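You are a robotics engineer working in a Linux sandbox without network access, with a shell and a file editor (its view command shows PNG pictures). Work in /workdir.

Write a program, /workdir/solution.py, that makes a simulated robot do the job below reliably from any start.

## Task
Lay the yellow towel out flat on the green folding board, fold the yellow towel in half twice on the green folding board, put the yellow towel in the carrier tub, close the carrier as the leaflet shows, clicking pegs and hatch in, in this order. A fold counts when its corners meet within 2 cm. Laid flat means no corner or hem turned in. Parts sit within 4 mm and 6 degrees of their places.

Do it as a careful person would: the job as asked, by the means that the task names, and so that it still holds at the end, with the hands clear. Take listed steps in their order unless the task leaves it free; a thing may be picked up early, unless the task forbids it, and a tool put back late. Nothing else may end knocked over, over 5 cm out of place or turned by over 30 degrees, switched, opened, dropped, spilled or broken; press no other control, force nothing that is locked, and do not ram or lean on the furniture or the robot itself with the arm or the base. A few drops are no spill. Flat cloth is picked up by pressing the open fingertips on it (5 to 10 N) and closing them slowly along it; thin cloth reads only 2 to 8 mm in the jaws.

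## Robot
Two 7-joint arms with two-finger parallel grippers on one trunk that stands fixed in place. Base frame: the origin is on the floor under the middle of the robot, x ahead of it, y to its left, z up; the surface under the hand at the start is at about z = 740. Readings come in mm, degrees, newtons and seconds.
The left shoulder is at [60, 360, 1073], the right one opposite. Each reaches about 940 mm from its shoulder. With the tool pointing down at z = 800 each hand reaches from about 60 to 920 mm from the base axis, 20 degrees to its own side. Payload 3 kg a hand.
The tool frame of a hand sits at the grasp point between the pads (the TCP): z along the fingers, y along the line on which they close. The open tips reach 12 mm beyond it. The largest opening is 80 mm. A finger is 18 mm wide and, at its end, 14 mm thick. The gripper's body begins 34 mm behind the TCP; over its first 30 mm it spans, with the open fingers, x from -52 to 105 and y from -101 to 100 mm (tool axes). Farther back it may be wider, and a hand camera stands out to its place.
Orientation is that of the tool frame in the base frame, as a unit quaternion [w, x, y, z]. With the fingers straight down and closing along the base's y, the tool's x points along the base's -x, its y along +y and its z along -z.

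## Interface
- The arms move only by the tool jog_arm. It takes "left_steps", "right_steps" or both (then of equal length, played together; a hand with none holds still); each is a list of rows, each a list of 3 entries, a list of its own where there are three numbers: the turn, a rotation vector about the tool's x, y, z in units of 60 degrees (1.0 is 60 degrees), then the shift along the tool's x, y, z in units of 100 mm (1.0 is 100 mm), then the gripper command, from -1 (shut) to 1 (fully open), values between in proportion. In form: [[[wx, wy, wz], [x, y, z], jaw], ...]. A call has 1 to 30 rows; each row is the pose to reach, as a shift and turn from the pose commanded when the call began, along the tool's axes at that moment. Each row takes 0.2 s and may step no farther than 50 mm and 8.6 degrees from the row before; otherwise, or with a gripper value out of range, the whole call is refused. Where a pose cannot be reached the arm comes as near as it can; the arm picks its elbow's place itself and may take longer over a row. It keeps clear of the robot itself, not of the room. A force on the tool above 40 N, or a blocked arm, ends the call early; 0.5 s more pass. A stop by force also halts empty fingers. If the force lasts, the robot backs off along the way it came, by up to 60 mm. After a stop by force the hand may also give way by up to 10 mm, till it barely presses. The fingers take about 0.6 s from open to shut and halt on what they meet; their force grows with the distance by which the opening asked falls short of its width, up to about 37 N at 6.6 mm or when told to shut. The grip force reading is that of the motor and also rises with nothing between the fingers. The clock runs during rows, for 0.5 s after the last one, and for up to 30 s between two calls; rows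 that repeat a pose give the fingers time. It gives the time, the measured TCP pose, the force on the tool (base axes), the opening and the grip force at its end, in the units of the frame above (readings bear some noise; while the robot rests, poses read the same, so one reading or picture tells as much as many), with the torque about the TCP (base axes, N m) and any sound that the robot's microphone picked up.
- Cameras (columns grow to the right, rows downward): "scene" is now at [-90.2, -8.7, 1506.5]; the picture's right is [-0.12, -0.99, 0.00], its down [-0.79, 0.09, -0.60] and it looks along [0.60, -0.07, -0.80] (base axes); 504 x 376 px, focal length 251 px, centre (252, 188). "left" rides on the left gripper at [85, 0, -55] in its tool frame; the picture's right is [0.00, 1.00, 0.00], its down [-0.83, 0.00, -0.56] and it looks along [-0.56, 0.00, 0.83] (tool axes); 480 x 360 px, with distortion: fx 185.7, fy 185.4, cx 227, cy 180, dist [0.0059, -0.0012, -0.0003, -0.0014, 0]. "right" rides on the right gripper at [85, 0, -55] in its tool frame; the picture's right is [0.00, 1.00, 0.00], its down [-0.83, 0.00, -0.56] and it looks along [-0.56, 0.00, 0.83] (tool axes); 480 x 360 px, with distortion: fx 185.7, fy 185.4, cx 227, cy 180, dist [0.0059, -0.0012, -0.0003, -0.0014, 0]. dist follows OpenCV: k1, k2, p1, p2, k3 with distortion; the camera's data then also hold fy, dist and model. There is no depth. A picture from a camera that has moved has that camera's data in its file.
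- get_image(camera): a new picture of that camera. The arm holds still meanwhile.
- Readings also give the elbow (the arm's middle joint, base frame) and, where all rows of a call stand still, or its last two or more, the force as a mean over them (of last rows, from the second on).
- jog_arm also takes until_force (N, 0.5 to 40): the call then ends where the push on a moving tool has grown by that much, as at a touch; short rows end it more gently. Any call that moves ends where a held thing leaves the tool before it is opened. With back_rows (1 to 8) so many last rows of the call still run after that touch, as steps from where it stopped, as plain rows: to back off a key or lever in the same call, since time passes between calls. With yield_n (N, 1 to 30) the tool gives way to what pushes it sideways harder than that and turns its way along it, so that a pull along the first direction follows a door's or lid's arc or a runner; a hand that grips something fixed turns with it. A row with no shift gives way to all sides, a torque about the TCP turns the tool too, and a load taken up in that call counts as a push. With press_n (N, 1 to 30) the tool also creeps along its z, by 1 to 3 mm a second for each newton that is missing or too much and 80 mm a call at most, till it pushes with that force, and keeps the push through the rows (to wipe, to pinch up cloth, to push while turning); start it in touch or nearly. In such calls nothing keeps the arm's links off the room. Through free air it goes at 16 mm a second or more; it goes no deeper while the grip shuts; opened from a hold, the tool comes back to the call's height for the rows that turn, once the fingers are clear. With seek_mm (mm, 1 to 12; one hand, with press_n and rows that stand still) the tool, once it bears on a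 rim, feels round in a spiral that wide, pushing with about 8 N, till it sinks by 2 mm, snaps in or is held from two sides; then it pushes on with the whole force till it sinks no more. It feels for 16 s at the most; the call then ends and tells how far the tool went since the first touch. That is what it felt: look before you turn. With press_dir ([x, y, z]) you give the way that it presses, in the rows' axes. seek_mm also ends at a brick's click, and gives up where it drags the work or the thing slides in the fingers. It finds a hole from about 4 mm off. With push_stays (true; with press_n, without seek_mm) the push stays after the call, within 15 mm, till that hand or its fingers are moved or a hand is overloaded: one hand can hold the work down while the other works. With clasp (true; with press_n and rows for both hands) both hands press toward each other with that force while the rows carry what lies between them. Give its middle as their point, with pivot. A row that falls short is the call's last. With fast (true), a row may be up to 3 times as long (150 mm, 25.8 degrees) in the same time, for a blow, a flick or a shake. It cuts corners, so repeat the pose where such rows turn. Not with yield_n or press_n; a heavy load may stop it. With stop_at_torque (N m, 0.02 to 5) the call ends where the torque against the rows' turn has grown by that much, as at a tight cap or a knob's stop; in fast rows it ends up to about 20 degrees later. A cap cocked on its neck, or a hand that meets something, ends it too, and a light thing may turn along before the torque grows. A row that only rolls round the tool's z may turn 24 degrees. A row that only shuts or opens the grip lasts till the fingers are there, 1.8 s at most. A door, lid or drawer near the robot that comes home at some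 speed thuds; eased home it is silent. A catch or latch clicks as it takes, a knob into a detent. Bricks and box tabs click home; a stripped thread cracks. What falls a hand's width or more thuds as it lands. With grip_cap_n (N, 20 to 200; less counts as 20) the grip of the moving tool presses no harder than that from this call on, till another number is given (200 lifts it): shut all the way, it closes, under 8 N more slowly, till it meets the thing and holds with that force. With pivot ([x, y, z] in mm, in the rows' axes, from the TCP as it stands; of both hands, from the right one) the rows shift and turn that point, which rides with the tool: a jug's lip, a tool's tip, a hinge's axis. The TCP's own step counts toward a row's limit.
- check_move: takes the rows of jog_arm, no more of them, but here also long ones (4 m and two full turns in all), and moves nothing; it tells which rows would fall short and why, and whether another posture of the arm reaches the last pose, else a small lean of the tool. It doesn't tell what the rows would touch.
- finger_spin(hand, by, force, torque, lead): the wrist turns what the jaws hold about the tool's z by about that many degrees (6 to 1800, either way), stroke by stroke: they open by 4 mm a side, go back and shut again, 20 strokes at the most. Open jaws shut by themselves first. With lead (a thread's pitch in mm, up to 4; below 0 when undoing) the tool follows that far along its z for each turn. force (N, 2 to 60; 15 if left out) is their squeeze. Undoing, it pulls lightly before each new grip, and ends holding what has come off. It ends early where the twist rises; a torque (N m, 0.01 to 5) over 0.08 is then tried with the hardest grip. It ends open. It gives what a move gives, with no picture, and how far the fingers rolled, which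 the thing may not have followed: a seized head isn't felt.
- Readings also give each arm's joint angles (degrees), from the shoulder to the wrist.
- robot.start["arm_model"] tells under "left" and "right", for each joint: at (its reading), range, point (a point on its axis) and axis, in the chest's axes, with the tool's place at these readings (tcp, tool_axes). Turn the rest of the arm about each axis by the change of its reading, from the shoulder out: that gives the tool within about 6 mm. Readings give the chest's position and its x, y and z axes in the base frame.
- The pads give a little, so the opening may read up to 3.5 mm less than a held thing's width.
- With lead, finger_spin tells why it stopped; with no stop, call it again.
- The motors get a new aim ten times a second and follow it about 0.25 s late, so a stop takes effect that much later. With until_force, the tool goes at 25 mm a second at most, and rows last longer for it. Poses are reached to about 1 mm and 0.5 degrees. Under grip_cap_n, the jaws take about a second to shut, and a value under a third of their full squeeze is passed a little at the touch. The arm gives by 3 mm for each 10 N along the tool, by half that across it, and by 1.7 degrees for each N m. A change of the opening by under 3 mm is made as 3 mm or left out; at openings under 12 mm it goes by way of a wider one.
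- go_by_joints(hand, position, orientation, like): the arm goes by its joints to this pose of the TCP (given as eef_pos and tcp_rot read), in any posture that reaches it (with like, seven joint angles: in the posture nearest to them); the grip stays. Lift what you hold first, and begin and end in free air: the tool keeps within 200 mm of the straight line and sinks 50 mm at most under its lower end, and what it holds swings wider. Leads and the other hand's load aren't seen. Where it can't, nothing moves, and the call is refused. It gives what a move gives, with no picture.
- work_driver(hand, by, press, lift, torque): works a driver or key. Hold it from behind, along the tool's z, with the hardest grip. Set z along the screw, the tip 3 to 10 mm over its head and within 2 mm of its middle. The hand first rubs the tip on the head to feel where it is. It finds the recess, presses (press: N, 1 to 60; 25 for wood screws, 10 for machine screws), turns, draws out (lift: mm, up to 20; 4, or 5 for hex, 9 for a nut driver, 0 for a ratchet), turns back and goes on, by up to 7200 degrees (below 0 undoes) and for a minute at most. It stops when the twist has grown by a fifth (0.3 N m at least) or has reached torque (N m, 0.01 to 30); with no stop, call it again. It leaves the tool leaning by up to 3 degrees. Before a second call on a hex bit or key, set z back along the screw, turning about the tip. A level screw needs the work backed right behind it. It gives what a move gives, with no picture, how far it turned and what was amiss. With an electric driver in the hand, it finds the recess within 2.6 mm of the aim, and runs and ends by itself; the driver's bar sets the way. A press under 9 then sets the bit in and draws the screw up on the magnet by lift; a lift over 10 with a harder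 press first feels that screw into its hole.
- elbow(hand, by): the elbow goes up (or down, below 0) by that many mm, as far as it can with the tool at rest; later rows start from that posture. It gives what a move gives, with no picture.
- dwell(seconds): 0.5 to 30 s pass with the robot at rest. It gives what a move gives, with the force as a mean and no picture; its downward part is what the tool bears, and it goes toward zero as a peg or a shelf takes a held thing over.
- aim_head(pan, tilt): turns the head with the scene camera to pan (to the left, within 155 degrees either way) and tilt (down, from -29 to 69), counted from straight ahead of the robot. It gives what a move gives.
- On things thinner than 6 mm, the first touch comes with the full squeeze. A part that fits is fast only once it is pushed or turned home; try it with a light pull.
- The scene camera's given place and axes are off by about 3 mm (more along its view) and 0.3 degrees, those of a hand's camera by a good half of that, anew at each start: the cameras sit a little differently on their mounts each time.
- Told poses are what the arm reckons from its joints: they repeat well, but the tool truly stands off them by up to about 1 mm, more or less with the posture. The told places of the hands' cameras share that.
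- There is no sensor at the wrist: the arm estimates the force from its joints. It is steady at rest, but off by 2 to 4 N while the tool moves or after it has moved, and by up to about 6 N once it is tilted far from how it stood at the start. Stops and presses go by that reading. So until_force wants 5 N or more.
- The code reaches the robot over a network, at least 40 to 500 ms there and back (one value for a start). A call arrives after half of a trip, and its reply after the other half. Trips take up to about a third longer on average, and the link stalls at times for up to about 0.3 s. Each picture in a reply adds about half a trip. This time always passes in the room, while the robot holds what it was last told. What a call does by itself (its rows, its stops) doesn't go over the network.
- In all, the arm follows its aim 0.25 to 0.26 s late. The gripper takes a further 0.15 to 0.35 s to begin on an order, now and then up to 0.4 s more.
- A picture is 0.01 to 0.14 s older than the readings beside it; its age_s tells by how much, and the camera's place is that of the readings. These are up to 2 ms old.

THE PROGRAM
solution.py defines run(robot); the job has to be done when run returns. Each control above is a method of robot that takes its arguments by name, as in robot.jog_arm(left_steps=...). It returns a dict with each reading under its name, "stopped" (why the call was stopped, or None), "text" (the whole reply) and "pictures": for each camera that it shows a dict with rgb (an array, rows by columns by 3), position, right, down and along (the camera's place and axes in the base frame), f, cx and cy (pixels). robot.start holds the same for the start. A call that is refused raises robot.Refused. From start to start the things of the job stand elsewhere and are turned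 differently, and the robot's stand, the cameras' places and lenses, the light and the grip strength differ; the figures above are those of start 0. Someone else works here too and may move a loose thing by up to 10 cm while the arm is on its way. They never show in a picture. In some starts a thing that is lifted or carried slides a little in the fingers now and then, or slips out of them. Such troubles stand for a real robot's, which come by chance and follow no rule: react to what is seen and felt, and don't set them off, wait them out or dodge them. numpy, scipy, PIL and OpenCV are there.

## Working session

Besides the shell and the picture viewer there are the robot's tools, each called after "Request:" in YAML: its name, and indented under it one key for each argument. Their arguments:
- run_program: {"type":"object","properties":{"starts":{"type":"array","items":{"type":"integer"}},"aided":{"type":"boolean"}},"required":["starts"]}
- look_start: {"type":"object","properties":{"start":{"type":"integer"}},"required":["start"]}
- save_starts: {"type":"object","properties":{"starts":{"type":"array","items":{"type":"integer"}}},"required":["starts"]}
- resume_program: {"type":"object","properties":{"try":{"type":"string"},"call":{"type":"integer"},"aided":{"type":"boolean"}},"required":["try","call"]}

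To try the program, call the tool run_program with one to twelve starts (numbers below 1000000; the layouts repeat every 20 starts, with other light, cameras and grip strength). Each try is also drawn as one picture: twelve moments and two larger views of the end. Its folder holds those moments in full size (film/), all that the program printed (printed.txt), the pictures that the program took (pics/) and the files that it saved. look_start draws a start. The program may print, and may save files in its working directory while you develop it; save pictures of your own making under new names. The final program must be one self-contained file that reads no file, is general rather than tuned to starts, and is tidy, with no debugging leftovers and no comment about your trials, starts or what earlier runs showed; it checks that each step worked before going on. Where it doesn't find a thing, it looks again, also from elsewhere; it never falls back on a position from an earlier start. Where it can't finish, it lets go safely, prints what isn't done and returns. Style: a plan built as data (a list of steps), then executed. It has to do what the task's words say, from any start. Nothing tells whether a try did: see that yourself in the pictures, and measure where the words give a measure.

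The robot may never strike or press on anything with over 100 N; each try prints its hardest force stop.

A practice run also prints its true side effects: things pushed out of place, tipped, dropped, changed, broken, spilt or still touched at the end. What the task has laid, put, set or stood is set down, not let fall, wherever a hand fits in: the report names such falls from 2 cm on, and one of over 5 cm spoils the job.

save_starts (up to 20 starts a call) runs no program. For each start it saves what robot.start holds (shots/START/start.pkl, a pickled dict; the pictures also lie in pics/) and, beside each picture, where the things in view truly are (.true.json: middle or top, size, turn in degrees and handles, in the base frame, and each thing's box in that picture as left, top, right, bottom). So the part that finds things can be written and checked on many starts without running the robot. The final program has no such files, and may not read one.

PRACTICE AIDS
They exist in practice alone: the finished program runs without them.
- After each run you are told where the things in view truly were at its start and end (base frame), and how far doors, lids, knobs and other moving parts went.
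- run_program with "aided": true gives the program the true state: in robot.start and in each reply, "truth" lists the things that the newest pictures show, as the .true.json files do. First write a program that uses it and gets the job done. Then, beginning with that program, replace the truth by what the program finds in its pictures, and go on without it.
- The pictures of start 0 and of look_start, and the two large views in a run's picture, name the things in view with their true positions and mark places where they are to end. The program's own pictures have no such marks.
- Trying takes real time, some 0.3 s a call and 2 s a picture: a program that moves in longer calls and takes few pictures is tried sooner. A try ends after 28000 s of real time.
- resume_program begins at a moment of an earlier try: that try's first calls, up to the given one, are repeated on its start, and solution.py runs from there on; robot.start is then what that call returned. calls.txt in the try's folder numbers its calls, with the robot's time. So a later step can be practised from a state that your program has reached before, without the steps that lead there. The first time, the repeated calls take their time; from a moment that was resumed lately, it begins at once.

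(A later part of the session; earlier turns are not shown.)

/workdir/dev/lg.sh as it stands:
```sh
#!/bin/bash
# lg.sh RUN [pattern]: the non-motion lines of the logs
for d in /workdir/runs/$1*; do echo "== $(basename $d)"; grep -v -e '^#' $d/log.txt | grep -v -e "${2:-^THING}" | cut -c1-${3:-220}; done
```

Request:
run_program:
  starts: [0,1,2,3,4,5]
  aided: true

```text
start 0: the program ran to its end; ended at 64 s after 33 calls; force stops 0; side effects: none; picture: runs/016_start0/film.png
truly, at the start (base frame, mm): yellow towel middle [444.0, 5.0, 764.0], its own corners [[580.0, -128.0, 759.0], [565.0, 176.0, 759.0], [404.0, 37.0, 764.0], [322.0, -129.0, 759.0]], 77% lying open; green folding board top [422.0, -27.0, 756.0], turned 90.0 degrees; carrier tub top [448.0, 328.0, 744.0], turned -90.0 degrees; carrier cover middle [465.0, -421.0, 795.0], turned 179.0 degrees; drinking bottle middle [643.0, 28.0, 757.0], turned 43.0 degrees; cover peg middle [653.0, 325.0, 750.0], turned 34.0 degrees; cover peg middle [649.0, 112.0, 750.0], turned 96.0 degrees; feeding hatch middle [657.0, -285.0, 776.0], turned 102.0 degrees; peg block middle [635.0, 213.0, 751.0], turned -90.0 degrees; carrier tub middle [448.0, 328.0, 771.0], turned -90.0 degrees; bottle block middle [650.0, -253.0, 757.0], turned -78.0 degrees; leaflet middle [813.0, 35.0, 873.0], turned -90.0 degrees; green folding board middle [422.0, -27.0, 748.0], turned -90.0 degrees
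truly, at the end (base frame, mm): yellow towel middle [445.0, 5.0, 764.0], its own corners [[580.0, -128.0, 759.0], [565.0, 177.0, 759.0], [405.0, 42.0, 764.0], [322.0, -129.0, 759.0]], 77% lying open; green folding board top [422.0, -27.0, 756.0], turned 90.0 degrees; carrier tub top [448.0, 328.0, 744.0], turned -90.0 degrees; carrier cover middle [465.0, -421.0, 795.0], turned 179.0 degrees; drinking bottle middle [643.0, 28.0, 757.0], turned 43.0 degrees; cover peg middle [653.0, 325.0, 750.0], turned 34.0 degrees; cover peg middle [649.0, 112.0, 750.0], turned 96.0 degrees; feeding hatch middle [657.0, -285.0, 776.0], turned 102.0 degrees; green folding board middle [422.0, -27.0, 748.0], turned -90.0 degrees; leaflet middle [813.0, 35.0, 873.0], turned -90.0 degrees; peg block middle [635.0, 213.0, 751.0], turned -90.0 degrees; bottle block middle [650.0, -253.0, 757.0], turned -78.0 degrees; carrier tub middle [448.0, 328.0, 771.0], turned -90.0 degrees

start 1: the program ran to its end; ended at 51 s after 31 calls; force stops 0; side effects: none; picture: runs/016_start1/film.png
truly, at the start (base frame, mm): yellow towel middle [541.0, -67.0, 764.0], its own corners [[672.0, -204.0, 759.0], [666.0, 101.0, 759.0], [501.0, -34.0, 764.0], [415.0, -198.0, 759.0]], 77% lying open; green folding board top [533.0, -50.0, 756.0], turned 90.0 degrees; carrier tub top [548.0, 278.0, 744.0], turned -90.0 degrees; carrier cover middle [488.0, -441.0, 795.0], turned -1.0 degrees; drinking bottle middle [801.0, -411.0, 757.0], turned 103.0 degrees; cover peg middle [838.0, 141.0, 750.0], turned 162.0 degrees; cover peg middle [725.0, -134.0, 750.0], turned 121.0 degrees; feeding hatch middle [745.0, -279.0, 776.0], turned 97.0 degrees; carrier tub middle [548.0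, 278.0, 771.0], turned -90.0 degrees; peg block middle [735.0, 163.0, 751.0], turned -90.0 degrees; green folding board middle [533.0, -50.0, 748.0], turned -90.0 degrees; bottle block middle [741.0, -246.0, 757.0], turned -83.0 degrees
truly, at the end (base frame, mm): yellow towel middle [535.0, -58.0, 763.0], its own corners [[673.0, -205.0, 759.0], [661.0, 101.0, 759.0], [407.0, 112.0, 764.0], [415.0, -199.0, 759.0]], 87% lying open; green folding board top [533.0, -50.0, 756.0], turned 90.0 degrees; carrier tub top [548.0, 278.0, 744.0], turned -90.0 degrees; carrier cover middle [488.0, -441.0, 795.0], turned -1.0 degrees; drinking bottle middle [801.0, -411.0, 757.0], turned 103.0 degrees; cover peg middle [838.0, 141.0, 750.0], turned 162.0 degrees; cover peg middle [725.0, -134.0, 750.0], turned 121.0 degrees; feeding hatch middle [745.0, -279.0, 776.0], turned 97.0 degrees; green folding board middle [533.0, -50.0, 748.0], turned -90.0 degrees; leaflet middle [912.0, -126.0, 873.0], turned -95.0 degrees; bottle block middle [741.0, -246.0, 757.0], turned -83.0 degrees; peg block middle [735.0, 163.0, 751.0], turned -90.0 degrees; carrier tub middle [548.0, 278.0, 771.0], turned -90.0 degrees

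start 2: the program ran to its end; ended at 22 s after 15 calls; force stops 0; side effects: none; picture: runs/016_start2/film.png
truly, at the start (base frame, mm): yellow towel middle [579.0, 70.0, 764.0], its own corners [[714.0, -64.0, 759.0], [702.0, 240.0, 759.0], [539.0, 103.0, 764.0], [456.0, -63.0, 759.0]], 78% lying open; green folding board top [588.0, 98.0, 756.0], turned 90.0 degrees; carrier tub top [598.0, 428.0, 744.0], turned -90.0 degrees; carrier cover middle [598.0, -237.0, 795.0], turned -90.0 degrees; drinking bottle middle [780.0, 149.0, 757.0], turned 172.0 degrees; cover peg middle [837.0, 356.0, 750.0], turned -93.0 degrees; cover peg middle [813.0, 236.0, 750.0], turned -111.0 degrees; feeding hatch middle [791.0, -150.0, 776.0], turned 93.0 degrees; carrier tub middle [598.0, 428.0, 771.0], turned -90.0 degrees; green folding board middle [588.0, 98.0, 748.0], turned -90.0 degrees; bottle block middle [790.0, -117.0, 757.0], turned -87.0 degrees; peg block middle [785.0, 313.0, 751.0], turned -90.0 degrees
truly, at the end (base frame, mm): yellow towel middle [579.0, 70.0, 764.0], its own corners [[714.0, -64.0, 759.0], [702.0, 240.0, 759.0], [539.0, 103.0, 764.0], [456.0, -63.0, 759.0]], 78% lying open; green folding board top [588.0, 98.0, 756.0], turned 90.0 degrees; carrier tub top [598.0, 428.0, 744.0], turned -90.0 degrees; carrier cover middle [598.0, -237.0, 795.0], turned -90.0 degrees; drinking bottle middle [780.0, 149.0, 757.0], turned 172.0 degrees; cover peg middle [837.0, 356.0, 750.0], turned -93.0 degrees; cover peg middle [813.0, 236.0, 750.0], turned -111.0 degrees; feeding hatch middle [791.0, -150.0, 776.0], turned 93.0 degrees; green folding board middle [588.0, 98.0, 748.0], turned -90.0 degrees; leaflet middle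 [962.0, 82.0, 873.0], turned -87.0 degrees; bottle block middle [790.0, -117.0, 757.0], turned -87.0 degrees; peg block middle [785.0, 313.0, 751.0], turned -90.0 degrees

start 3: the program ran to its end; ended at 57 s after 27 calls; force stops 0; side effects: none; picture: runs/016_start3/film.png
truly, at the start (base frame, mm): yellow towel middle [494.0, -95.0, 764.0], its own corners [[630.0, -228.0, 758.0], [615.0, 76.0, 759.0], [454.0, -63.0, 764.0], [372.0, -229.0, 759.0]], 77% lying open; green folding board top [470.0, -97.0, 756.0], turned 89.0 degrees; carrier tub top [498.0, 228.0, 744.0], turned -90.0 degrees; carrier cover middle [474.0, -508.0, 795.0], turned -167.0 degrees; drinking bottle middle [687.0, -255.0, 790.0], turned -97.0 degrees; cover peg middle [694.0, 270.0, 750.0], turned 6.0 degrees; cover peg middle [772.0, 200.0, 750.0], turned 0.0 degrees; feeding hatch middle [679.0, -325.0, 776.0], turned 83.0 degrees; bottle block middle [683.0, -293.0, 757.0], turned -97.0 degrees; green folding board middle [470.0, -97.0, 748.0], turned -91.0 degrees; carrier tub middle [498.0, 228.0, 771.0], turned -90.0 degrees; peg block middle [685.0, 113.0, 751.0], turned -90.0 degrees; leaflet middle [847.0, -102.0, 873.0], turned -87.0 degrees
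truly, at the end (base frame, mm): yellow towel middle [488.0, -84.0, 763.0], its own corners [[630.0, -228.0, 758.0], [611.0, 78.0, 759.0], [358.0, 87.0, 762.0], [373.0, -230.0, 759.0]], 88% lying open; green folding board top [470.0, -97.0, 756.0], turned 89.0 degrees; carrier tub top [498.0, 228.0, 744.0], turned -90.0 degrees; carrier cover middle [474.0, -508.0, 795.0], turned -167.0 degrees; drinking bottle middle [687.0, -255.0, 790.0], turned -97.0 degrees; cover peg middle [694.0, 270.0, 750.0], turned 6.0 degrees; cover peg middle [772.0, 200.0, 750.0], turned 0.0 degrees; feeding hatch middle [679.0, -325.0, 776.0], turned 83.0 degrees; green folding board middle [470.0, -97.0, 748.0], turned -91.0 degrees; leaflet middle [847.0, -102.0, 873.0], turned -87.0 degrees; peg block middle [685.0, 113.0, 751.0], turned -90.0 degrees; bottle block middle [683.0, -293.0, 757.0], turned -97.0 degrees; carrier tub middle [498.0, 228.0, 771.0], turned -90.0 degrees

start 4: the program ran to its end; ended at 52 s after 31 calls; force stops 0; side effects: none; picture: runs/016_start4/film.png
truly, at the start (base frame, mm): yellow towel middle [529.0, -53.0, 764.0], its own corners [[666.0, -186.0, 759.0], [649.0, 119.0, 759.0], [489.0, -21.0, 764.0], [408.0, -188.0, 759.0]], 78% lying open; green folding board top [525.0, -53.0, 756.0], turned 92.0 degrees; carrier tub top [548.0, 278.0, 744.0], turned -90.0 degrees; carrier cover middle [505.0, -450.0, 795.0], turned 102.0 degrees; drinking bottle middle [766.0, -143.0, 757.0], turned 57.0 degrees; cover peg middle [756.0, 49.0, 750.0], turned 151.0 degrees; cover peg middle [740.0, -13.0, 750.0], turned -149.0 degrees; feeding hatch middle [751.0, -320.0, 776.0], turned 94.0 degrees; carrier tub middle [548.0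, 278.0, 771.0], turned -90.0 degrees; bottle block middle [748.0, -287.0, 757.0], turned -86.0 degrees; green folding board middle [525.0, -53.0, 748.0], turned -88.0 degrees; peg block middle [735.0, 163.0, 751.0], turned -90.0 degrees
truly, at the end (base frame, mm): yellow towel middle [520.0, -39.0, 763.0], its own corners [[666.0, -186.0, 759.0], [639.0, 123.0, 759.0], [393.0, 120.0, 779.0], [408.0, -188.0, 759.0]], 88% lying open; green folding board top [525.0, -53.0, 756.0], turned 92.0 degrees; carrier tub top [548.0, 278.0, 744.0], turned -90.0 degrees; carrier cover middle [505.0, -450.0, 795.0], turned 102.0 degrees; drinking bottle middle [766.0, -143.0, 757.0], turned 57.0 degrees; cover peg middle [756.0, 49.0, 750.0], turned 151.0 degrees; cover peg middle [740.0, -13.0, 750.0], turned -149.0 degrees; feeding hatch middle [751.0, -320.0, 776.0], turned 94.0 degrees; green folding board middle [525.0, -53.0, 748.0], turned -88.0 degrees; peg block middle [735.0, 163.0, 751.0], turned -90.0 degrees; leaflet middle [913.0, -80.0, 873.0], turned -93.0 degrees; bottle block middle [748.0, -287.0, 757.0], turned -86.0 degrees; carrier tub middle [548.0, 278.0, 771.0], turned -90.0 degrees

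start 5: the program ran to its end; ended at 23 s after 15 calls; force stops 0; side effects: none; picture: runs/016_start5/film.png
truly, at the start (base frame, mm): yellow towel middle [594.0, 105.0, 764.0], its own corners [[730.0, -28.0, 759.0], [715.0, 276.0, 759.0], [554.0, 137.0, 764.0], [472.0, -29.0, 759.0]], 77% lying open; green folding board top [588.0, 98.0, 756.0], turned 90.0 degrees; carrier tub top [598.0, 428.0, 744.0], turned -90.0 degrees; carrier cover middle [614.0, -295.0, 795.0], turned 4.0 degrees; drinking bottle middle [777.0, 82.0, 757.0], turned -166.0 degrees; cover peg middle [819.0, 424.0, 750.0], turned -57.0 degrees; cover peg middle [803.0, -2.0, 750.0], turned -20.0 degrees; feeding hatch middle [790.0, -156.0, 776.0], turned 92.0 degrees; carrier tub middle [598.0, 428.0, 771.0], turned -90.0 degrees; green folding board middle [588.0, 98.0, 748.0], turned -90.0 degrees; bottle block middle [789.0, -123.0, 757.0], turned -88.0 degrees; peg block middle [785.0, 313.0, 751.0], turned -90.0 degrees
truly, at the end (base frame, mm): yellow towel middle [594.0, 105.0, 764.0], its own corners [[730.0, -28.0, 759.0], [715.0, 276.0, 759.0], [554.0, 137.0, 764.0], [472.0, -29.0, 759.0]], 77% lying open; green folding board top [588.0, 98.0, 756.0], turned 90.0 degrees; carrier tub top [598.0, 428.0, 744.0], turned -90.0 degrees; carrier cover middle [614.0, -295.0, 795.0], turned 4.0 degrees; drinking bottle middle [777.0, 82.0, 757.0], turned -166.0 degrees; cover peg middle [819.0, 424.0, 750.0], turned -57.0 degrees; cover peg middle [803.0, -2.0, 750.0], turned -20.0 degrees; feeding hatch middle [790.0, -156.0, 776.0], turned 92.0 degrees; green folding board middle [588.0, 98.0, 748.0], turned -90.0 degrees; peg block middle [785.0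, 313.0, 751.0], turned -90.0 degrees; leaflet middle [965.0, 27.0, 873.0], turned -92.0 degrees; bottle block middle [789.0, -123.0, 757.0], turned -88.0 degrees; carrier tub middle [598.0, 428.0, 771.0], turned -90.0 degrees
```

```bash
cd /workdir; dev/lg.sh 016 '^SHAPE\|^LAYERS' 150
```

```text
== 016_start0
   TRUE1 [[404,37],[322,-129],[580,-128],[565,176]]
   TRUE1 [[404,37],[322,-129],[580,-128],[565,176]]
   TRUE1 [[404,37],[322,-129],[580,-128],[565,176]]
FLAP [396.8,39.2,759.7] [311.7,168.9,759.7]
    | stopped in row 9 (right hand): the held thing left the tool; the commanded pose is now the measured one
   TRUE1 [[405,42],[322,-129],[580,-128],[565,177]]
   TRUE1 [[405,42],[322,-129],[580,-128],[565,177]]
   TRUE1 [[405,42],[322,-129],[580,-128],[565,177]]
Traceback (most recent call last):
  File "solution.py", line 1586, in run
    s = T.lay_flat()
  File "solution.py", line 1171, in lay_flat
    shape = self.look(1)
  File "solution.py", line 1071, in look
    raise Trouble('the towel cannot be seen whole')
<run_path>.Trouble: the towel cannot be seen whole

== 016_start1
   TRUE1 [[501,-34],[415,-198],[672,-204],[666,101]]
   TRUE1 [[501,-34],[415,-198],[672,-204],[666,101]]
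   TRUE1 [[501,-34],[415,-198],[672,-204],[666,101]]
FLAP [497.5,-39.5,759.7] [406.9,106.1,759.7]
   TRUE1 [[407,112],[415,-199],[673,-205],[661,101]]
   TRUE1 [[407,112],[415,-199],[673,-205],[661,101]]
   TRUE1 [[407,112],[415,-199],[673,-205],[661,101]]
Traceback (most recent call last):
  File "solution.py", line 1586, in run
    s = T.lay_flat()
  File "solution.py", line 1171, in lay_flat
    shape = self.look(1)
  File "solution.py", line 1071, in look
    raise Trouble('the towel cannot be seen whole')
<run_path>.Trouble: the towel cannot be seen whole

== 016_start2
   TRUE1 [[539,103],[456,-63],[714,-64],[702,240]]
   TRUE1 [[539,103],[456,-63],[714,-64],[702,240]]
   TRUE1 [[539,103],[456,-63],[714,-64],[702,240]]
Traceback (most recent call last):
  File "solution.py", line 1586, in run
    s = T.lay_flat()
  File "solution.py", line 1171, in lay_flat
    shape = self.look(1)
  File "solution.py", line 1071, in look
    raise Trouble('the towel cannot be seen whole')
<run_path>.Trouble: the towel cannot be seen whole

== 016_start3
   TRUE1 [[454,-63],[372,-229],[630,-228],[615,76]]
FLAP [456.3,-65.7,759.7] [357.1,81.1,759.7]
   TRUE1 [[358,87],[373,-230],[630,-228],[611,78]]
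   TRUE1 [[358,87],[373,-230],[630,-228],[611,78]]
   TRUE1 [[358,87],[373,-230],[630,-228],[611,78]]
Traceback (most recent call last):
  File "solution.py", line 1586, in run
    s = T.lay_flat()
  File "solution.py", line 1171, in lay_flat
    shape = self.look(1)
  File "solution.py", line 1071, in look
    raise Trouble('the towel cannot be seen whole')
<run_path>.Trouble: the towel cannot be seen whole

== 016_start4
   TRUE1 [[489,-21],[408,-188],[666,-186],[649,119]]
   TRUE1 [[489,-21],[408,-188],[666,-186],[649,119]]
   TRUE1 [[489,-21],[408,-188],[666,-186],[649,119]]
FLAP [485.4,-23.9,759.7] [391.3,117.9,759.7]
   TRUE1 [[393,120],[408,-188],[666,-186],[639,123]]
   TRUE1 [[393,120],[408,-188],[666,-186],[639,123]]
   TRUE1 [[393,120],[408,-188],[666,-186],[639,123]]
Traceback (most recent call last):
  File "solution.py", line 1586, in run
    s = T.lay_flat()
  File "solution.py", line 1171, in lay_flat
    shape = self.look(1)
  File "solution.py", line 1071, in look
    raise Trouble('the towel cannot be seen whole')
<run_path>.Trouble: the towel cannot be seen whole

== 016_start5
   TRUE1 [[554,137],[472,-29],[730,-28],[715,276]]
   TRUE1 [[554,137],[472,-29],[730,-28],[715,276]]
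   TRUE1 [[554,137],[472,-29],[730,-28],[715,276]]
Traceback (most recent call last):
  File "solution.py", line 1586, in run
    s = T.lay_flat()
  File "solution.py", line 1171, in lay_flat
    shape = self.look(1)
  File "solution.py", line 1071, in look
    raise Trouble('the towel cannot be seen whole')
<run_path>.Trouble: the towel cannot be seen whole
```

```bash
cd /workdir; ls; ls dev; wc -l dev/p*.py
```

```text
dev
pics
runs
shots
solution.py
start0
v
base0.py
build.sh
d1.py
d2.py
devtail.py
ds.py
e1.py
e2.py
e3.py
e4.py
e5.py
e6.py
e7.py
e8.py
e9.py
k.py
last.sh
lg.sh
m1.py
m2.py
m3.py
mont.py
old_p6.txt
p0_head.py
p1_geometry.py
p2_camera.py
p3_arm.py
p4_robot.py
p5_find.py
p6_towel.py
p7_parts.py
sv.py
t1.py
t10.py
t11.py
t12.py
t13.py
t14.py
t15.py
t16.py
t17.py
t18.py
t2.py
t3.py
t4.py
t5.py
t6.py
t7.py
t8.py
t9.py
tl.sh
v1.py
vt.py
   68 dev/p0_head.py
   85 dev/p1_geometry.py
  216 dev/p2_camera.py
  120 dev/p3_arm.py
  193 dev/p4_robot.py
  246 dev/p5_find.py
  390 dev/p6_towel.py
  218 dev/p7_parts.py
 1536 total
```

```bash
cd /workdir; cat dev/p6_towel.py
```

```text
# ---------------------------------------------------------------- the towel

LONG, WIDE, LAYER = 356.0, 258.0, 3.7
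HEM, STRIPE, STRIPE_PITCH = 11.0, 16.0, 60.0
UPPER_AHEAD, UPPER_LEFT = np.array([0.0, -7.0]), 11.0


def tip(points, direction):
    """The corner of a patch that juts out farthest in a direction."""
    depths = points @ direction
    return points[depths > depths.max() - 4].mean(0) + 2.5 * direction


class Outline:
    """The towel from above. Sides: near, right, far, left; corner i begins side i, counter-clockwise."""

    def __init__(self, picture, base, half, z):
        """base is the frame of the dark thing on which the towel lies, half its half sizes."""
        steps = np.arange(-320.0, 320.0)
        local = lattice(steps, steps, [z - base[2, 3]]).reshape(len(steps), len(steps), 3)
        grid = carry(base, local)
        yellow, red, warmth = (picture.sample(layer, grid) for layer in
                               (picture.colour('yellow'), picture.rgb[..., 0], picture.chroma @ [1, -1]))
        core = cv2.morphologyEx((yellow > 0.62).astype(np.uint8), cv2.MORPH_OPEN, np.ones((4, 4)))
        if core.sum() < 4000:
            raise Trouble('the towel is not to be seen')
        red = np.nan_to_num(red)
        red *= cv2.blur(core.astype(np.float32), (91, 91)) / (cv2.blur(red * core, (91, 91)) + 1e-3)
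        beside = (cv2.dilate(core, np.ones((53, 1))) > 0) & (warmth > 0.09) & (np.abs(yellow - 0.36) > 0.09)
        cloth = (core > 0) | (red > 0.68) & (beside | (np.abs(local[..., :2]) < np.subtract(half, 5)).all(-1))
        cloth = cv2.morphologyEx(cloth.astype(np.uint8), cv2.MORPH_OPEN, np.ones((3, 7)))
        _, labels = cv2.connectedComponents(cv2.morphologyEx(cloth, cv2.MORPH_CLOSE, np.ones((9, 7))))
        mask = (labels == np.bincount(labels[core > 0]).argmax()).astype(np.uint8)
        rim = tuple(max(cv2.findContours(mask, cv2.RETR_EXTERNAL, cv2.CHAIN_APPROX_NONE)[0], key=len)[:, 0, ::-1].T)
        self.eye = picture.position
        self.points, self.yellow, self.rim = grid[mask > 0], core[mask > 0] > 0, grid[rim]
        self.hidden = (cv2.dilate(np.isnan(yellow).astype(np.uint8), np.ones((7, 7)))[rim] > 0).mean()
        shade = cv2.morphologyEx(cv2.blur(red, (5, 5)), cv2.MORPH_BLACKHAT, np.ones((1, 31)))
        shade = np.clip(shade - 0.08, 1e-6, None) * cv2.erode(mask, np.ones((15, 15)))
        self.ridge = np.tensordot(shade, grid, 2) / max(shade.sum(), 1e-9)
        yaw = heading(base[:, 0])
        yaw += wrap(cv2.minAreaRect(self.rim[:, :2].astype(np.float32))[2] - yaw, 90)
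        self.normals = np.array([toward(yaw + 180 + 90 * side) for side in range(4)])
        self.ahead, self.left = self.normals[2:]
        self.diagonals = unit(self.normals + np.roll(self.normals, 1, 0))
        self.corners = np.array([tip(self.points, diagonal) for diagonal in self.diagonals])
        self.blunt = (self.points @ self.diagonals.T > (self.corners * self.diagonals).sum(1) - 20).sum(0) / 400
        self.centre = at_height((self.rim @ self.normals.T).max(0) @ self.normals / 2, z)

    def lengths(self):
        return np.linalg.norm(np.roll(self.corners, -1, 0) - self.corners, axis=1)

    def along(self, side, share):
        return self.corners[side] * (1 - share) + self.corners[(side + 1) % 4] * share

    def raised(self, points, z):
        """Where points truly are if they lie at that height."""
        return self.eye + (points - self.eye) * (z - self.eye[2]) / (self.centre[2] - self.eye[2])

    def flap(self):
        """For a corner that is turned in: where it lies and where it belongs. None if there is none."""
        corner = self.blunt.argmax()
        neighbour, way = self.corners[3 - corner], self.normals[0 if corner < 2 else 2]
        offsets = self.rim - neighbour
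        side = offsets[(np.abs(offsets @ way - 55) < 35) & (np.abs(offsets @ self.left) < 25)]
        slope, _ = np.polyfit(side @ way, side @ self.left, 1)
        proper = neighbour + WIDE * unit(way + slope * self.left)
        distances = np.linalg.norm(self.raised(self.rim, BOARD_TOP + 11) - proper, axis=1)
        if self.blunt[corner] < 1.7 or distances.min() < 22:
            return None
        inward = unit(self.rim[distances < distances.min() + 6].mean(0) - proper)
        return proper + (2 * distances.min() - 14) * inward, proper

    def misplacement(self, side):
        """How the two corners of a side would have to move to make a true rectangle with the opposite side."""
        ends, across = self.corners[[side, side - 3]], self.corners[[side - 1, side - 2]]
        return across + (WIDE, LONG)[side % 2] * np.cross(unit(across[1] - across[0]), Z) - ends

    def hem(self, end):
        """How far ahead the white hem of the upper layer lies at the left (0) or right (1) near corner."""
        inside = (self.corners[end] - self.points) @ self.normals[3 - 2 * end]
        strip = (inside > 8) & (inside < 30)
        depths = self.points[strip] @ self.ahead
        edges = depths.min() + np.arange(-4, 40, 0.5)
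        behind = depths - edges[:, None]
        white = (behind - HEM) % STRIPE_PITCH > STRIPE_PITCH - STRIPE
        return edges[((white != self.yellow[strip]) * ((behind > 0) & (behind < 90))).sum(1).argmax()]

    def lower_corners(self):
        """The near corners of the lower layer, by its yellow margin."""
        return self.raised(np.array([tip(self.points[self.yellow], diagonal) for diagonal in self.diagonals[:2]]),
                           BOARD_TOP + 3.5)

    def upper_corners(self):
        """The near corners of the upper layer, as far out as the cloth reaches beside its hem."""
        corners = []
        for end, out in enumerate((self.left, -self.left)):
            edge = self.hem(end)
            beside = self.points[np.abs(self.points @ self.ahead - edge - 6) < 3]
            corners.append(edge * self.ahead + np.percentile(beside @ out, 99.8) * out + self.centre[2] * Z)
        return self.raised(np.array(corners), BOARD_TOP + 12.5)


def arc(start, end, height, count):
    return [start + (end - start) * (1 - np.cos(angle)) / 2 + height * np.sin(angle) * Z
            for angle in np.linspace(0, np.pi, count + 1)[1:]]


def lay(start, way, drop, count):
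    """Points along which hanging cloth is drawn out as it is lowered."""
    return [start + way * (share + np.sin(share * np.pi / 2)) / 2 - drop * share * Z
            for share in np.linspace(0, 1, count + 1)[1:]]


class Towel:
    """Smoothing, folding and stowing the towel."""

    def __init__(self, hands, eyes):
        self.hands, self.eyes, self.things = hands, eyes, hands.things
        self.place = None

    def look(self, layers, base='board'):
        """The outline from straight above, with nothing of it behind the fingers."""
        z = (BOARD_TOP if base == 'board' else TABLE + 4) + LAYER * layers
        if self.place is None:
            self.place = self.things[base][:3, 3]
        for attempt in range(3):
            eye = at_height(self.place, z + {1: 280, 2: 220, 4: 200}[layers] + 40 * attempt)
            views = [frame(eye - rotation @ CAMERA_AT, rotation)
                     for rotation in (tool(0, lean - CAMERA_LEAN) for lean in (21, 28, 35))]
            hand, number, angles = self.hands.choose(HANDS, [[view] for view in views], OPEN, np.arange(3) / 3)
            self.hands.travel(hand, views[number], angles, OPEN)
            picture = self.eyes.take(hand)
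            self.eyes.find(picture, base)
            shape = Outline(picture, self.things[base], SHAPES[base][0][1][:2], z)
            self.place = shape.centre
            log('SHAPE', shape.corners[:, :2].round().astype(int), 'len', shape.lengths().round().astype(int), 'blunt', shape.blunt, 'hid', shape.hidden * 100, 'area', len(shape.points) / 1000)
            self.eyes.robot.towel()
            if shape.hidden < 0.02:
                return shape
        raise Trouble('the towel cannot be seen whole')

    def postures(self, hands, points, closing, opening, **options):
        """Choose the hand and how it faces for work along some points, with the jaws closing that way (or any)."""
        yaws = range(-135, 181, 45) if closing is None else heading(closing) + np.array([-90, 90])
        choices = lattice(yaws, (0, -12, 12))
        turns = [tool(yaw, lean) for yaw, lean in choices]
        courses = [[frame(point, rotation) for point in [points[0] + 45 * Z, *points]] for rotation in turns]
        hand, number, angles = self.hands.choose(hands, courses, opening, np.abs(choices[:, 1]) / 8)
        self.hands.travel(hand, courses[number][0], angles, opening, **options)
        return hand, turns[number]

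    def press(self, poses, force):
        """Put the open fingertips on the cloth."""
        if self.hands.through({hand: [shifted(pose, 4 * Z)] for hand, pose in poses.items()}, step=14):
            raise Trouble('something is in the way above the towel')
        self.hands.follow({hand: [(self.hands.pose(hand), self.hands.grip[hand])] * 6 for hand in poses}, press_n=force)

    def gather(self, paths, force):
        """Shut the jaws along the cloth; a stop on the way only means that the cloth gave."""
        for _ in range(5):
            if not self.hands.follow(paths, press_n=force):
                return
            widest = max(self.hands.opening(hand) for hand in paths)
            for hand, path in paths.items():
                path = [row for row in path if row[1] < widest - 1] or path[-3:]
                paths[hand] = [(shifted(pose, (self.hands.pose(hand) - path[0][0])[2, 3] * Z), opening)
                               for pose, opening in path]

    def pinch(self, poses, force):
        self.press(poses, force)
        openings = [*np.arange(self.hands.grip[next(iter(poses))] - 3.5, 0, -3.5), 0, 0, 0, 0]
        self.gather({hand: [(self.hands.pose(hand), opening) for opening in openings] for hand in poses}, force)

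    def check_hold(self, hands, least):
        if any(self.hands.opening(hand) < least for hand in hands):
            raise Trouble('the towel is not in the jaws')

    def sweep(self, ways):
        """Carry cloth through points, one row for each."""
        stopped = self.hands.follow({hand: [(frame(point, rotation), 0) for point in points]
                                     for hand, (points, rotation) in ways.items()})
        if stopped:
            raise Trouble(f'with the towel, the hand was {stopped}')

    def let_go(self, hands, openings, away=0.0):
        self.hands.jaws(hands, *openings)
        self.hands.through({hand: [shifted(self.hands.pose(hand), away + rise * Z) for rise in (30, 70)]
                            for hand in hands}, step=15)

    def drag(self, ways, opening, layers):
        """Slide the top layer under the fingertips; each way is a start, a shift and how the jaws lie."""
        poses, shifts = {}, {}
        for hands, (start, shift, closing) in ways.items():
            start = at_height(start, BOARD_TOP + layers * LAYER + TIP)
            hand, rotation = self.postures(hands, [start, start + shift], closing, opening, alone=len(ways) == 1)
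            poses[hand], shifts[hand] = frame(start, rotation), shift
        self.press(poses, 6)
        self.hands.through({hand: [shifted(self.hands.pose(hand), shifts[hand])] for hand in poses}, step=5, press_n=6)
        self.hands.through({hand: [shifted(self.hands.pose(hand), 45 * Z)] for hand in poses}, step=15)

    def pull(self, shape, side, shift):
        """Drag a side by its middle; the first part of the way only takes up slack."""
        out = shape.normals[side]
        log('PULL', side, shift)
        self.drag({HANDS: (shape.along(side, 0.5) - 14 * out, shift + 5 * out, np.cross(Z, out))}, OPEN, 1)

    def turn_out(self, point, proper):
        """Pinch a corner that is turned in and lay it in its place."""
        out = unit(proper - point)
        start = at_height(point + 16 * out, BOARD_TOP + 2 * LAYER + TIP)
        way = proper - point - 32 * out
        log('FLAP', point, proper)
        hand, rotation = self.postures(HANDS, [start, start + way + 10 * Z], out, 34)
        self.pinch({hand: frame(start, rotation)}, 6)
        start = self.hands.pose(hand)[:3, 3]
        if self.hands.opening(hand) > 1.2:
            rises = ((0, 25), (0.5, 55), (1, 10))
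            self.hands.through({hand: [frame(start + share * way + rise * Z, rotation) for share, rise in rises]}, step=15)
        self.let_go([hand], [40] * 4, 10 * out)

    def smooth(self, shape, short):
        """Draw out the rucks across a side that falls short of its length, toward the end that they are nearer."""
        side = short.argmax()
        end = max((side - 1) % 4, (side + 1) % 4, key=lambda end: (shape.ridge - shape.centre) @ shape.normals[end])
        if short[side - 2] > 18:
            return self.pull(shape, end, min(shape.misplacement(end), key=np.linalg.norm))
        end = max((side - 1) % 4, (side + 1) % 4, key=lambda end: self.lag(shape, side, end))
        corner = end if end == (side + 1) % 4 else side
        log('CORNER', corner, end, short[side])
        self.drag({HANDS: (shape.corners[corner] - 36 * shape.diagonals[corner],
                           short[side] * shape.normals[end], None)}, 8, 1)

    def lag(self, shape, side, end):
        """How far the corner between a side and an end lags behind the rest of that end."""
        corner = end if end == (side + 1) % 4 else side
        return np.percentile(shape.rim @ shape.normals[end], 96) - shape.corners[corner] @ shape.normals[end]

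    def lay_flat(self):
        for _ in range(10):
            shape = self.look(1)
            flap, short = shape.flap(), np.array([LONG, WIDE, LONG, WIDE]) - shape.lengths()
            local = carry(np.linalg.inv(self.things['board']), shape.corners)[:, :2]
            room = np.array(SHAPES['board'][0][1][:2])
            inward = np.clip(-room - local.min(0), 0, None) - np.clip(local.max(0) - room, 0, None)
            if flap:
                self.turn_out(*flap)
            elif short.max() > 9:
                self.smooth(shape, short)
            elif np.abs(inward).max() > 10:
                shift = self.things['board'][:3, :2] @ inward
                self.pull(shape, (shape.normals @ shift).argmax(), shift)
            else:
                return shape
        raise Trouble('the towel does not come to lie flat')

    def end_poses(self, edge, inward, rotation, layers, wide, most):
        """The closing of a grasp over an edge: the inner finger pins the stack, the outer one shoves from the board."""
        thick, side = layers * LAYER + 0.2, np.sign(rotation[:, 1] @ inward)
        inner = at_height(edge + (wide - 9) * inward, BOARD_TOP + thick)
        rows = []
        for opening in [*np.arange(wide, 0, -3.5), 0, 0, 0]:
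            gap = max(opening, 16 + 2 * layers)
            rolled = turn(np.cross(inward, Z), min(most, np.degrees(np.arcsin(thick / (gap + 14))))) @ rotation
            rows.append((frame(inner - rolled @ [0, side * gap / 2, TIP], rolled), opening))
        return rows

    def take_edge(self, hands, edge, inward, layers, wide, most, ends):
        """Grasp all layers at an edge; ends gives, for a way of facing, the poses that the hand has to reach next."""
        leans = (0, -8, 8)
        turns = [tool(heading(inward) + side, lean) for lean in leans for side in (-90, 90)]
        options = [self.end_poses(edge, inward, rotation, layers, wide, most) for rotation in turns]
        courses = [[shifted(rows[0][0], 50 * Z), *(shifted(rows[at][0], 4 * Z) for at in (0, -1)), *ends(rotation)]
                   for rows, rotation in zip(options, turns)]
        hand, number, angles = self.hands.choose(hands, courses, 40, np.repeat(np.abs(leans), 2) / 5)
        rows = options[number]
        self.hands.travel(hand, courses[number][0], angles, wide)
        self.press({hand: rows[0][0]}, 7)
        sunk = (self.hands.pose(hand) - rows[0][0])[2, 3] * Z
        self.gather({hand: [(shifted(pose, sunk), opening) for pose, opening in rows[1:]]}, 7)
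        self.check_hold([hand], 2.7 * layers)
        return hand, turns[number]

    def fold_once(self, shape):
        """Lift the towel by its long middle line with both hands, and lay the two hanging halves down together.

        The upper half is taken a little short, so that the corners of the lower half stay in sight.
        """
        board, ahead, left = self.things['board'], shape.ahead, shape.left
        points = {LEFT: shape.along(3, 0.5) - 28 * left, RIGHT: shape.along(1, 0.5) + 28 * left}
        points = {hand: at_height(point - 7 * ahead, BOARD_TOP + LAYER + TIP) for hand, point in points.items()}
        for shift in range(-10, 41, 5):
            move = at_height(carry(board, [50, shift, 0]) - shape.centre, 0)
            rows = self.end_poses(shape.along(1, 0.5) + move - 72 * ahead, left, tool(heading(ahead)), 2, 60, 13)
            if clearance(posed(hand_balls(40), [pose for pose, _ in rows]), self.hands.obstacles(['board'])[1:]).min() > 14:
                break
        log('SHIFT', shift)
        turns = {hand: self.postures([hand], [point, point + move + 6 * Z], ahead, 44, alone=False)[1]
                 for hand, point in points.items()}
        self.pinch({hand: frame(point, turns[hand]) for hand, point in points.items()}, 7)
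        self.check_hold(HANDS, 3)
        ways = {}
        for hand, point in points.items():
            start = self.hands.pose(hand)[:3, 3]
            top = at_height(point + move - 138 * ahead + 1.5 * SIDE[hand] * left, BOARD_TOP + TIP + 142)
            touched = top + 35 * ahead - 29 * Z
            ways[hand] = ([*np.linspace(start, start + 142 * Z, 8)[1:], *np.linspace(start + 142 * Z, top, 7)[1:],
                           *np.linspace(top, touched, 5)[1:], *lay(touched, 110 * ahead, 103, 14)], turns[hand])
        self.sweep(ways)
        self.check_hold(HANDS, 3)
        self.let_go(HANDS, (12, 24, 36, 36, 36))
        self.place = carry(board, [-14, shift, 0])

    def even_up(self):
        """Slide the corners of the upper layer onto those of the lower one.

        The upper layer will be the inner one of the next fold and come out too long; half of that is shared out now.
        """
        shape = self.look(2)
        lower = shape.lower_corners()
        for _ in range(5):
            upper = shape.upper_corners()
            across = UPPER_LEFT - (upper[0] - lower[0]) @ shape.left
            aheads = UPPER_AHEAD - (upper - lower) @ shape.ahead
            log('LAYERS lower', lower[:, :2], 'upper', upper[:, :2], 'across', across, 'aheads', aheads)
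            if abs(across) < 3 and np.abs(aheads).max() < 3:
                return shape, lower
            shifts = [across * shape.left + ahead * shape.ahead for ahead in aheads]
            self.drag({(hand,): (corner + 30 * shape.ahead - 26 * SIDE[hand] * shape.left, 1.3 * shift, shape.ahead)
                       for hand, corner, shift in zip(HANDS, upper, shifts)}, 16, 2)
            shape = self.look(2)
        raise Trouble('the corners of the first fold do not meet')

    def fold_twice(self, shape, lower):
        """Take both layers at the right end and lay them on the left end."""
        inward = unit(lower[0] - lower[1])
        edge = lower[1] + 55 * unit(shape.corners[2] - lower[1])
        goal = at_height(lower[0] + 55 * np.cross(inward, Z) - 47 * inward, BOARD_TOP + 36)
        hand, rotation = self.take_edge(HANDS, edge, inward, 2, 60, 13, lambda rotation: [frame(goal, rotation)])
        start = self.hands.pose(hand)[:3, 3]
        points = arc(start, goal, 115, 24)
        self.hands.move(hand, frame(points[1], rotation), step=10)
        self.sweep({hand: (points[2:], rotation)})
        self.check_hold([hand], 5)
        self.let_go([hand], (20, 35, 45, 45, 45))
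        self.place = shape.centre + LONG / 4 * inward

    def stow(self, shape, inset=60):
        """Take all four layers at the open edge, and draw the hanging towel out on the floor of the tub."""
        tub, inward = self.things['tub'], -shape.normals[0]
        along = unit(shape.corners[1] - shape.corners[0])
        edge = shape.corners[0] + inset * along
        quarter = turn(Z, heading(tub[:, 0]) + 90 - heading(inward))
        top = carry(tub, [inset - shape.lengths()[0] / 2, 55, 106])
        hand, rotation = self.take_edge(HANDS, edge, inward, 4, 62, 20, lambda rotation: [
            frame(top + 80 * Z, quarter @ rotation), frame(carry(tub, [0, 0, 60]), quarter @ rotation)])
        start = self.hands.pose(hand)[:3, 3]
        self.hands.move(hand, *(frame(start + way * inward + rise * Z, rotation)
                                for way, rise in ((10, 30), (50, 90), (70, 150))), step=15)
        self.check_hold([hand], 10)
        self.hands.move(hand, frame(at_height(top, start[2] + 150), quarter @ rotation), step=25)
        self.hands.move(hand, frame(top, quarter @ rotation), step=15)
        self.sweep({hand: (lay(top, -78 * tub[:3, 1], 62, 10), quarter @ rotation)})
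        self.check_hold([hand], 10)
        self.let_go([hand], (25, 35, 45, 50, 50), -15 * tub[:3, 1])
        self.place = tub[:3, 3]

    def stow_by_fold(self, shape, share=0.5):
        """Take all four layers at the last fold, and draw the hanging towel out on the floor of the tub."""
        tub, inward = self.things['tub'], shape.left
        edge = shape.along(1, share)
        quarter = turn(Z, heading(tub[:, 0]) + 180 - heading(inward))
        aside = (0.5 - share) * 128
        top, end = carry(tub, [[-100, -aside, 190], [55, -aside, 42]])
        hand, rotation = self.take_edge(HANDS, edge, inward, 4, 62, 20, lambda rotation: [
            frame(top + 50 * Z, quarter @ rotation), frame(end, quarter @ rotation)])
        start = self.hands.pose(hand)[:3, 3]
        self.hands.move(hand, *(frame(start + way * inward + rise * Z, rotation)
                                for way, rise in ((10, 35), (45, 100), (90, 165), (100, 215))), step=15)
        self.check_hold([hand], 10)
        self.hands.move(hand, frame(at_height(top, start[2] + 215), quarter @ rotation), step=20, hold=3)
        self.hands.move(hand, frame(top, quarter @ rotation), step=12)
        self.eyes.take(OTHER[hand])
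        touched = top + 45 * tub[:3, 0] - 36 * Z
        self.sweep({hand: ([*np.linspace(top, touched, 6)[1:], *lay(touched, at_height(end - touched, 0), (touched - end)[2], 14)], quarter @ rotation)})
        self.check_hold([hand], 10)
        self.let_go([hand], (25, 35, 45, 50, 50), 10 * tub[:3, 0])
        self.place = tub[:3, 3]
```

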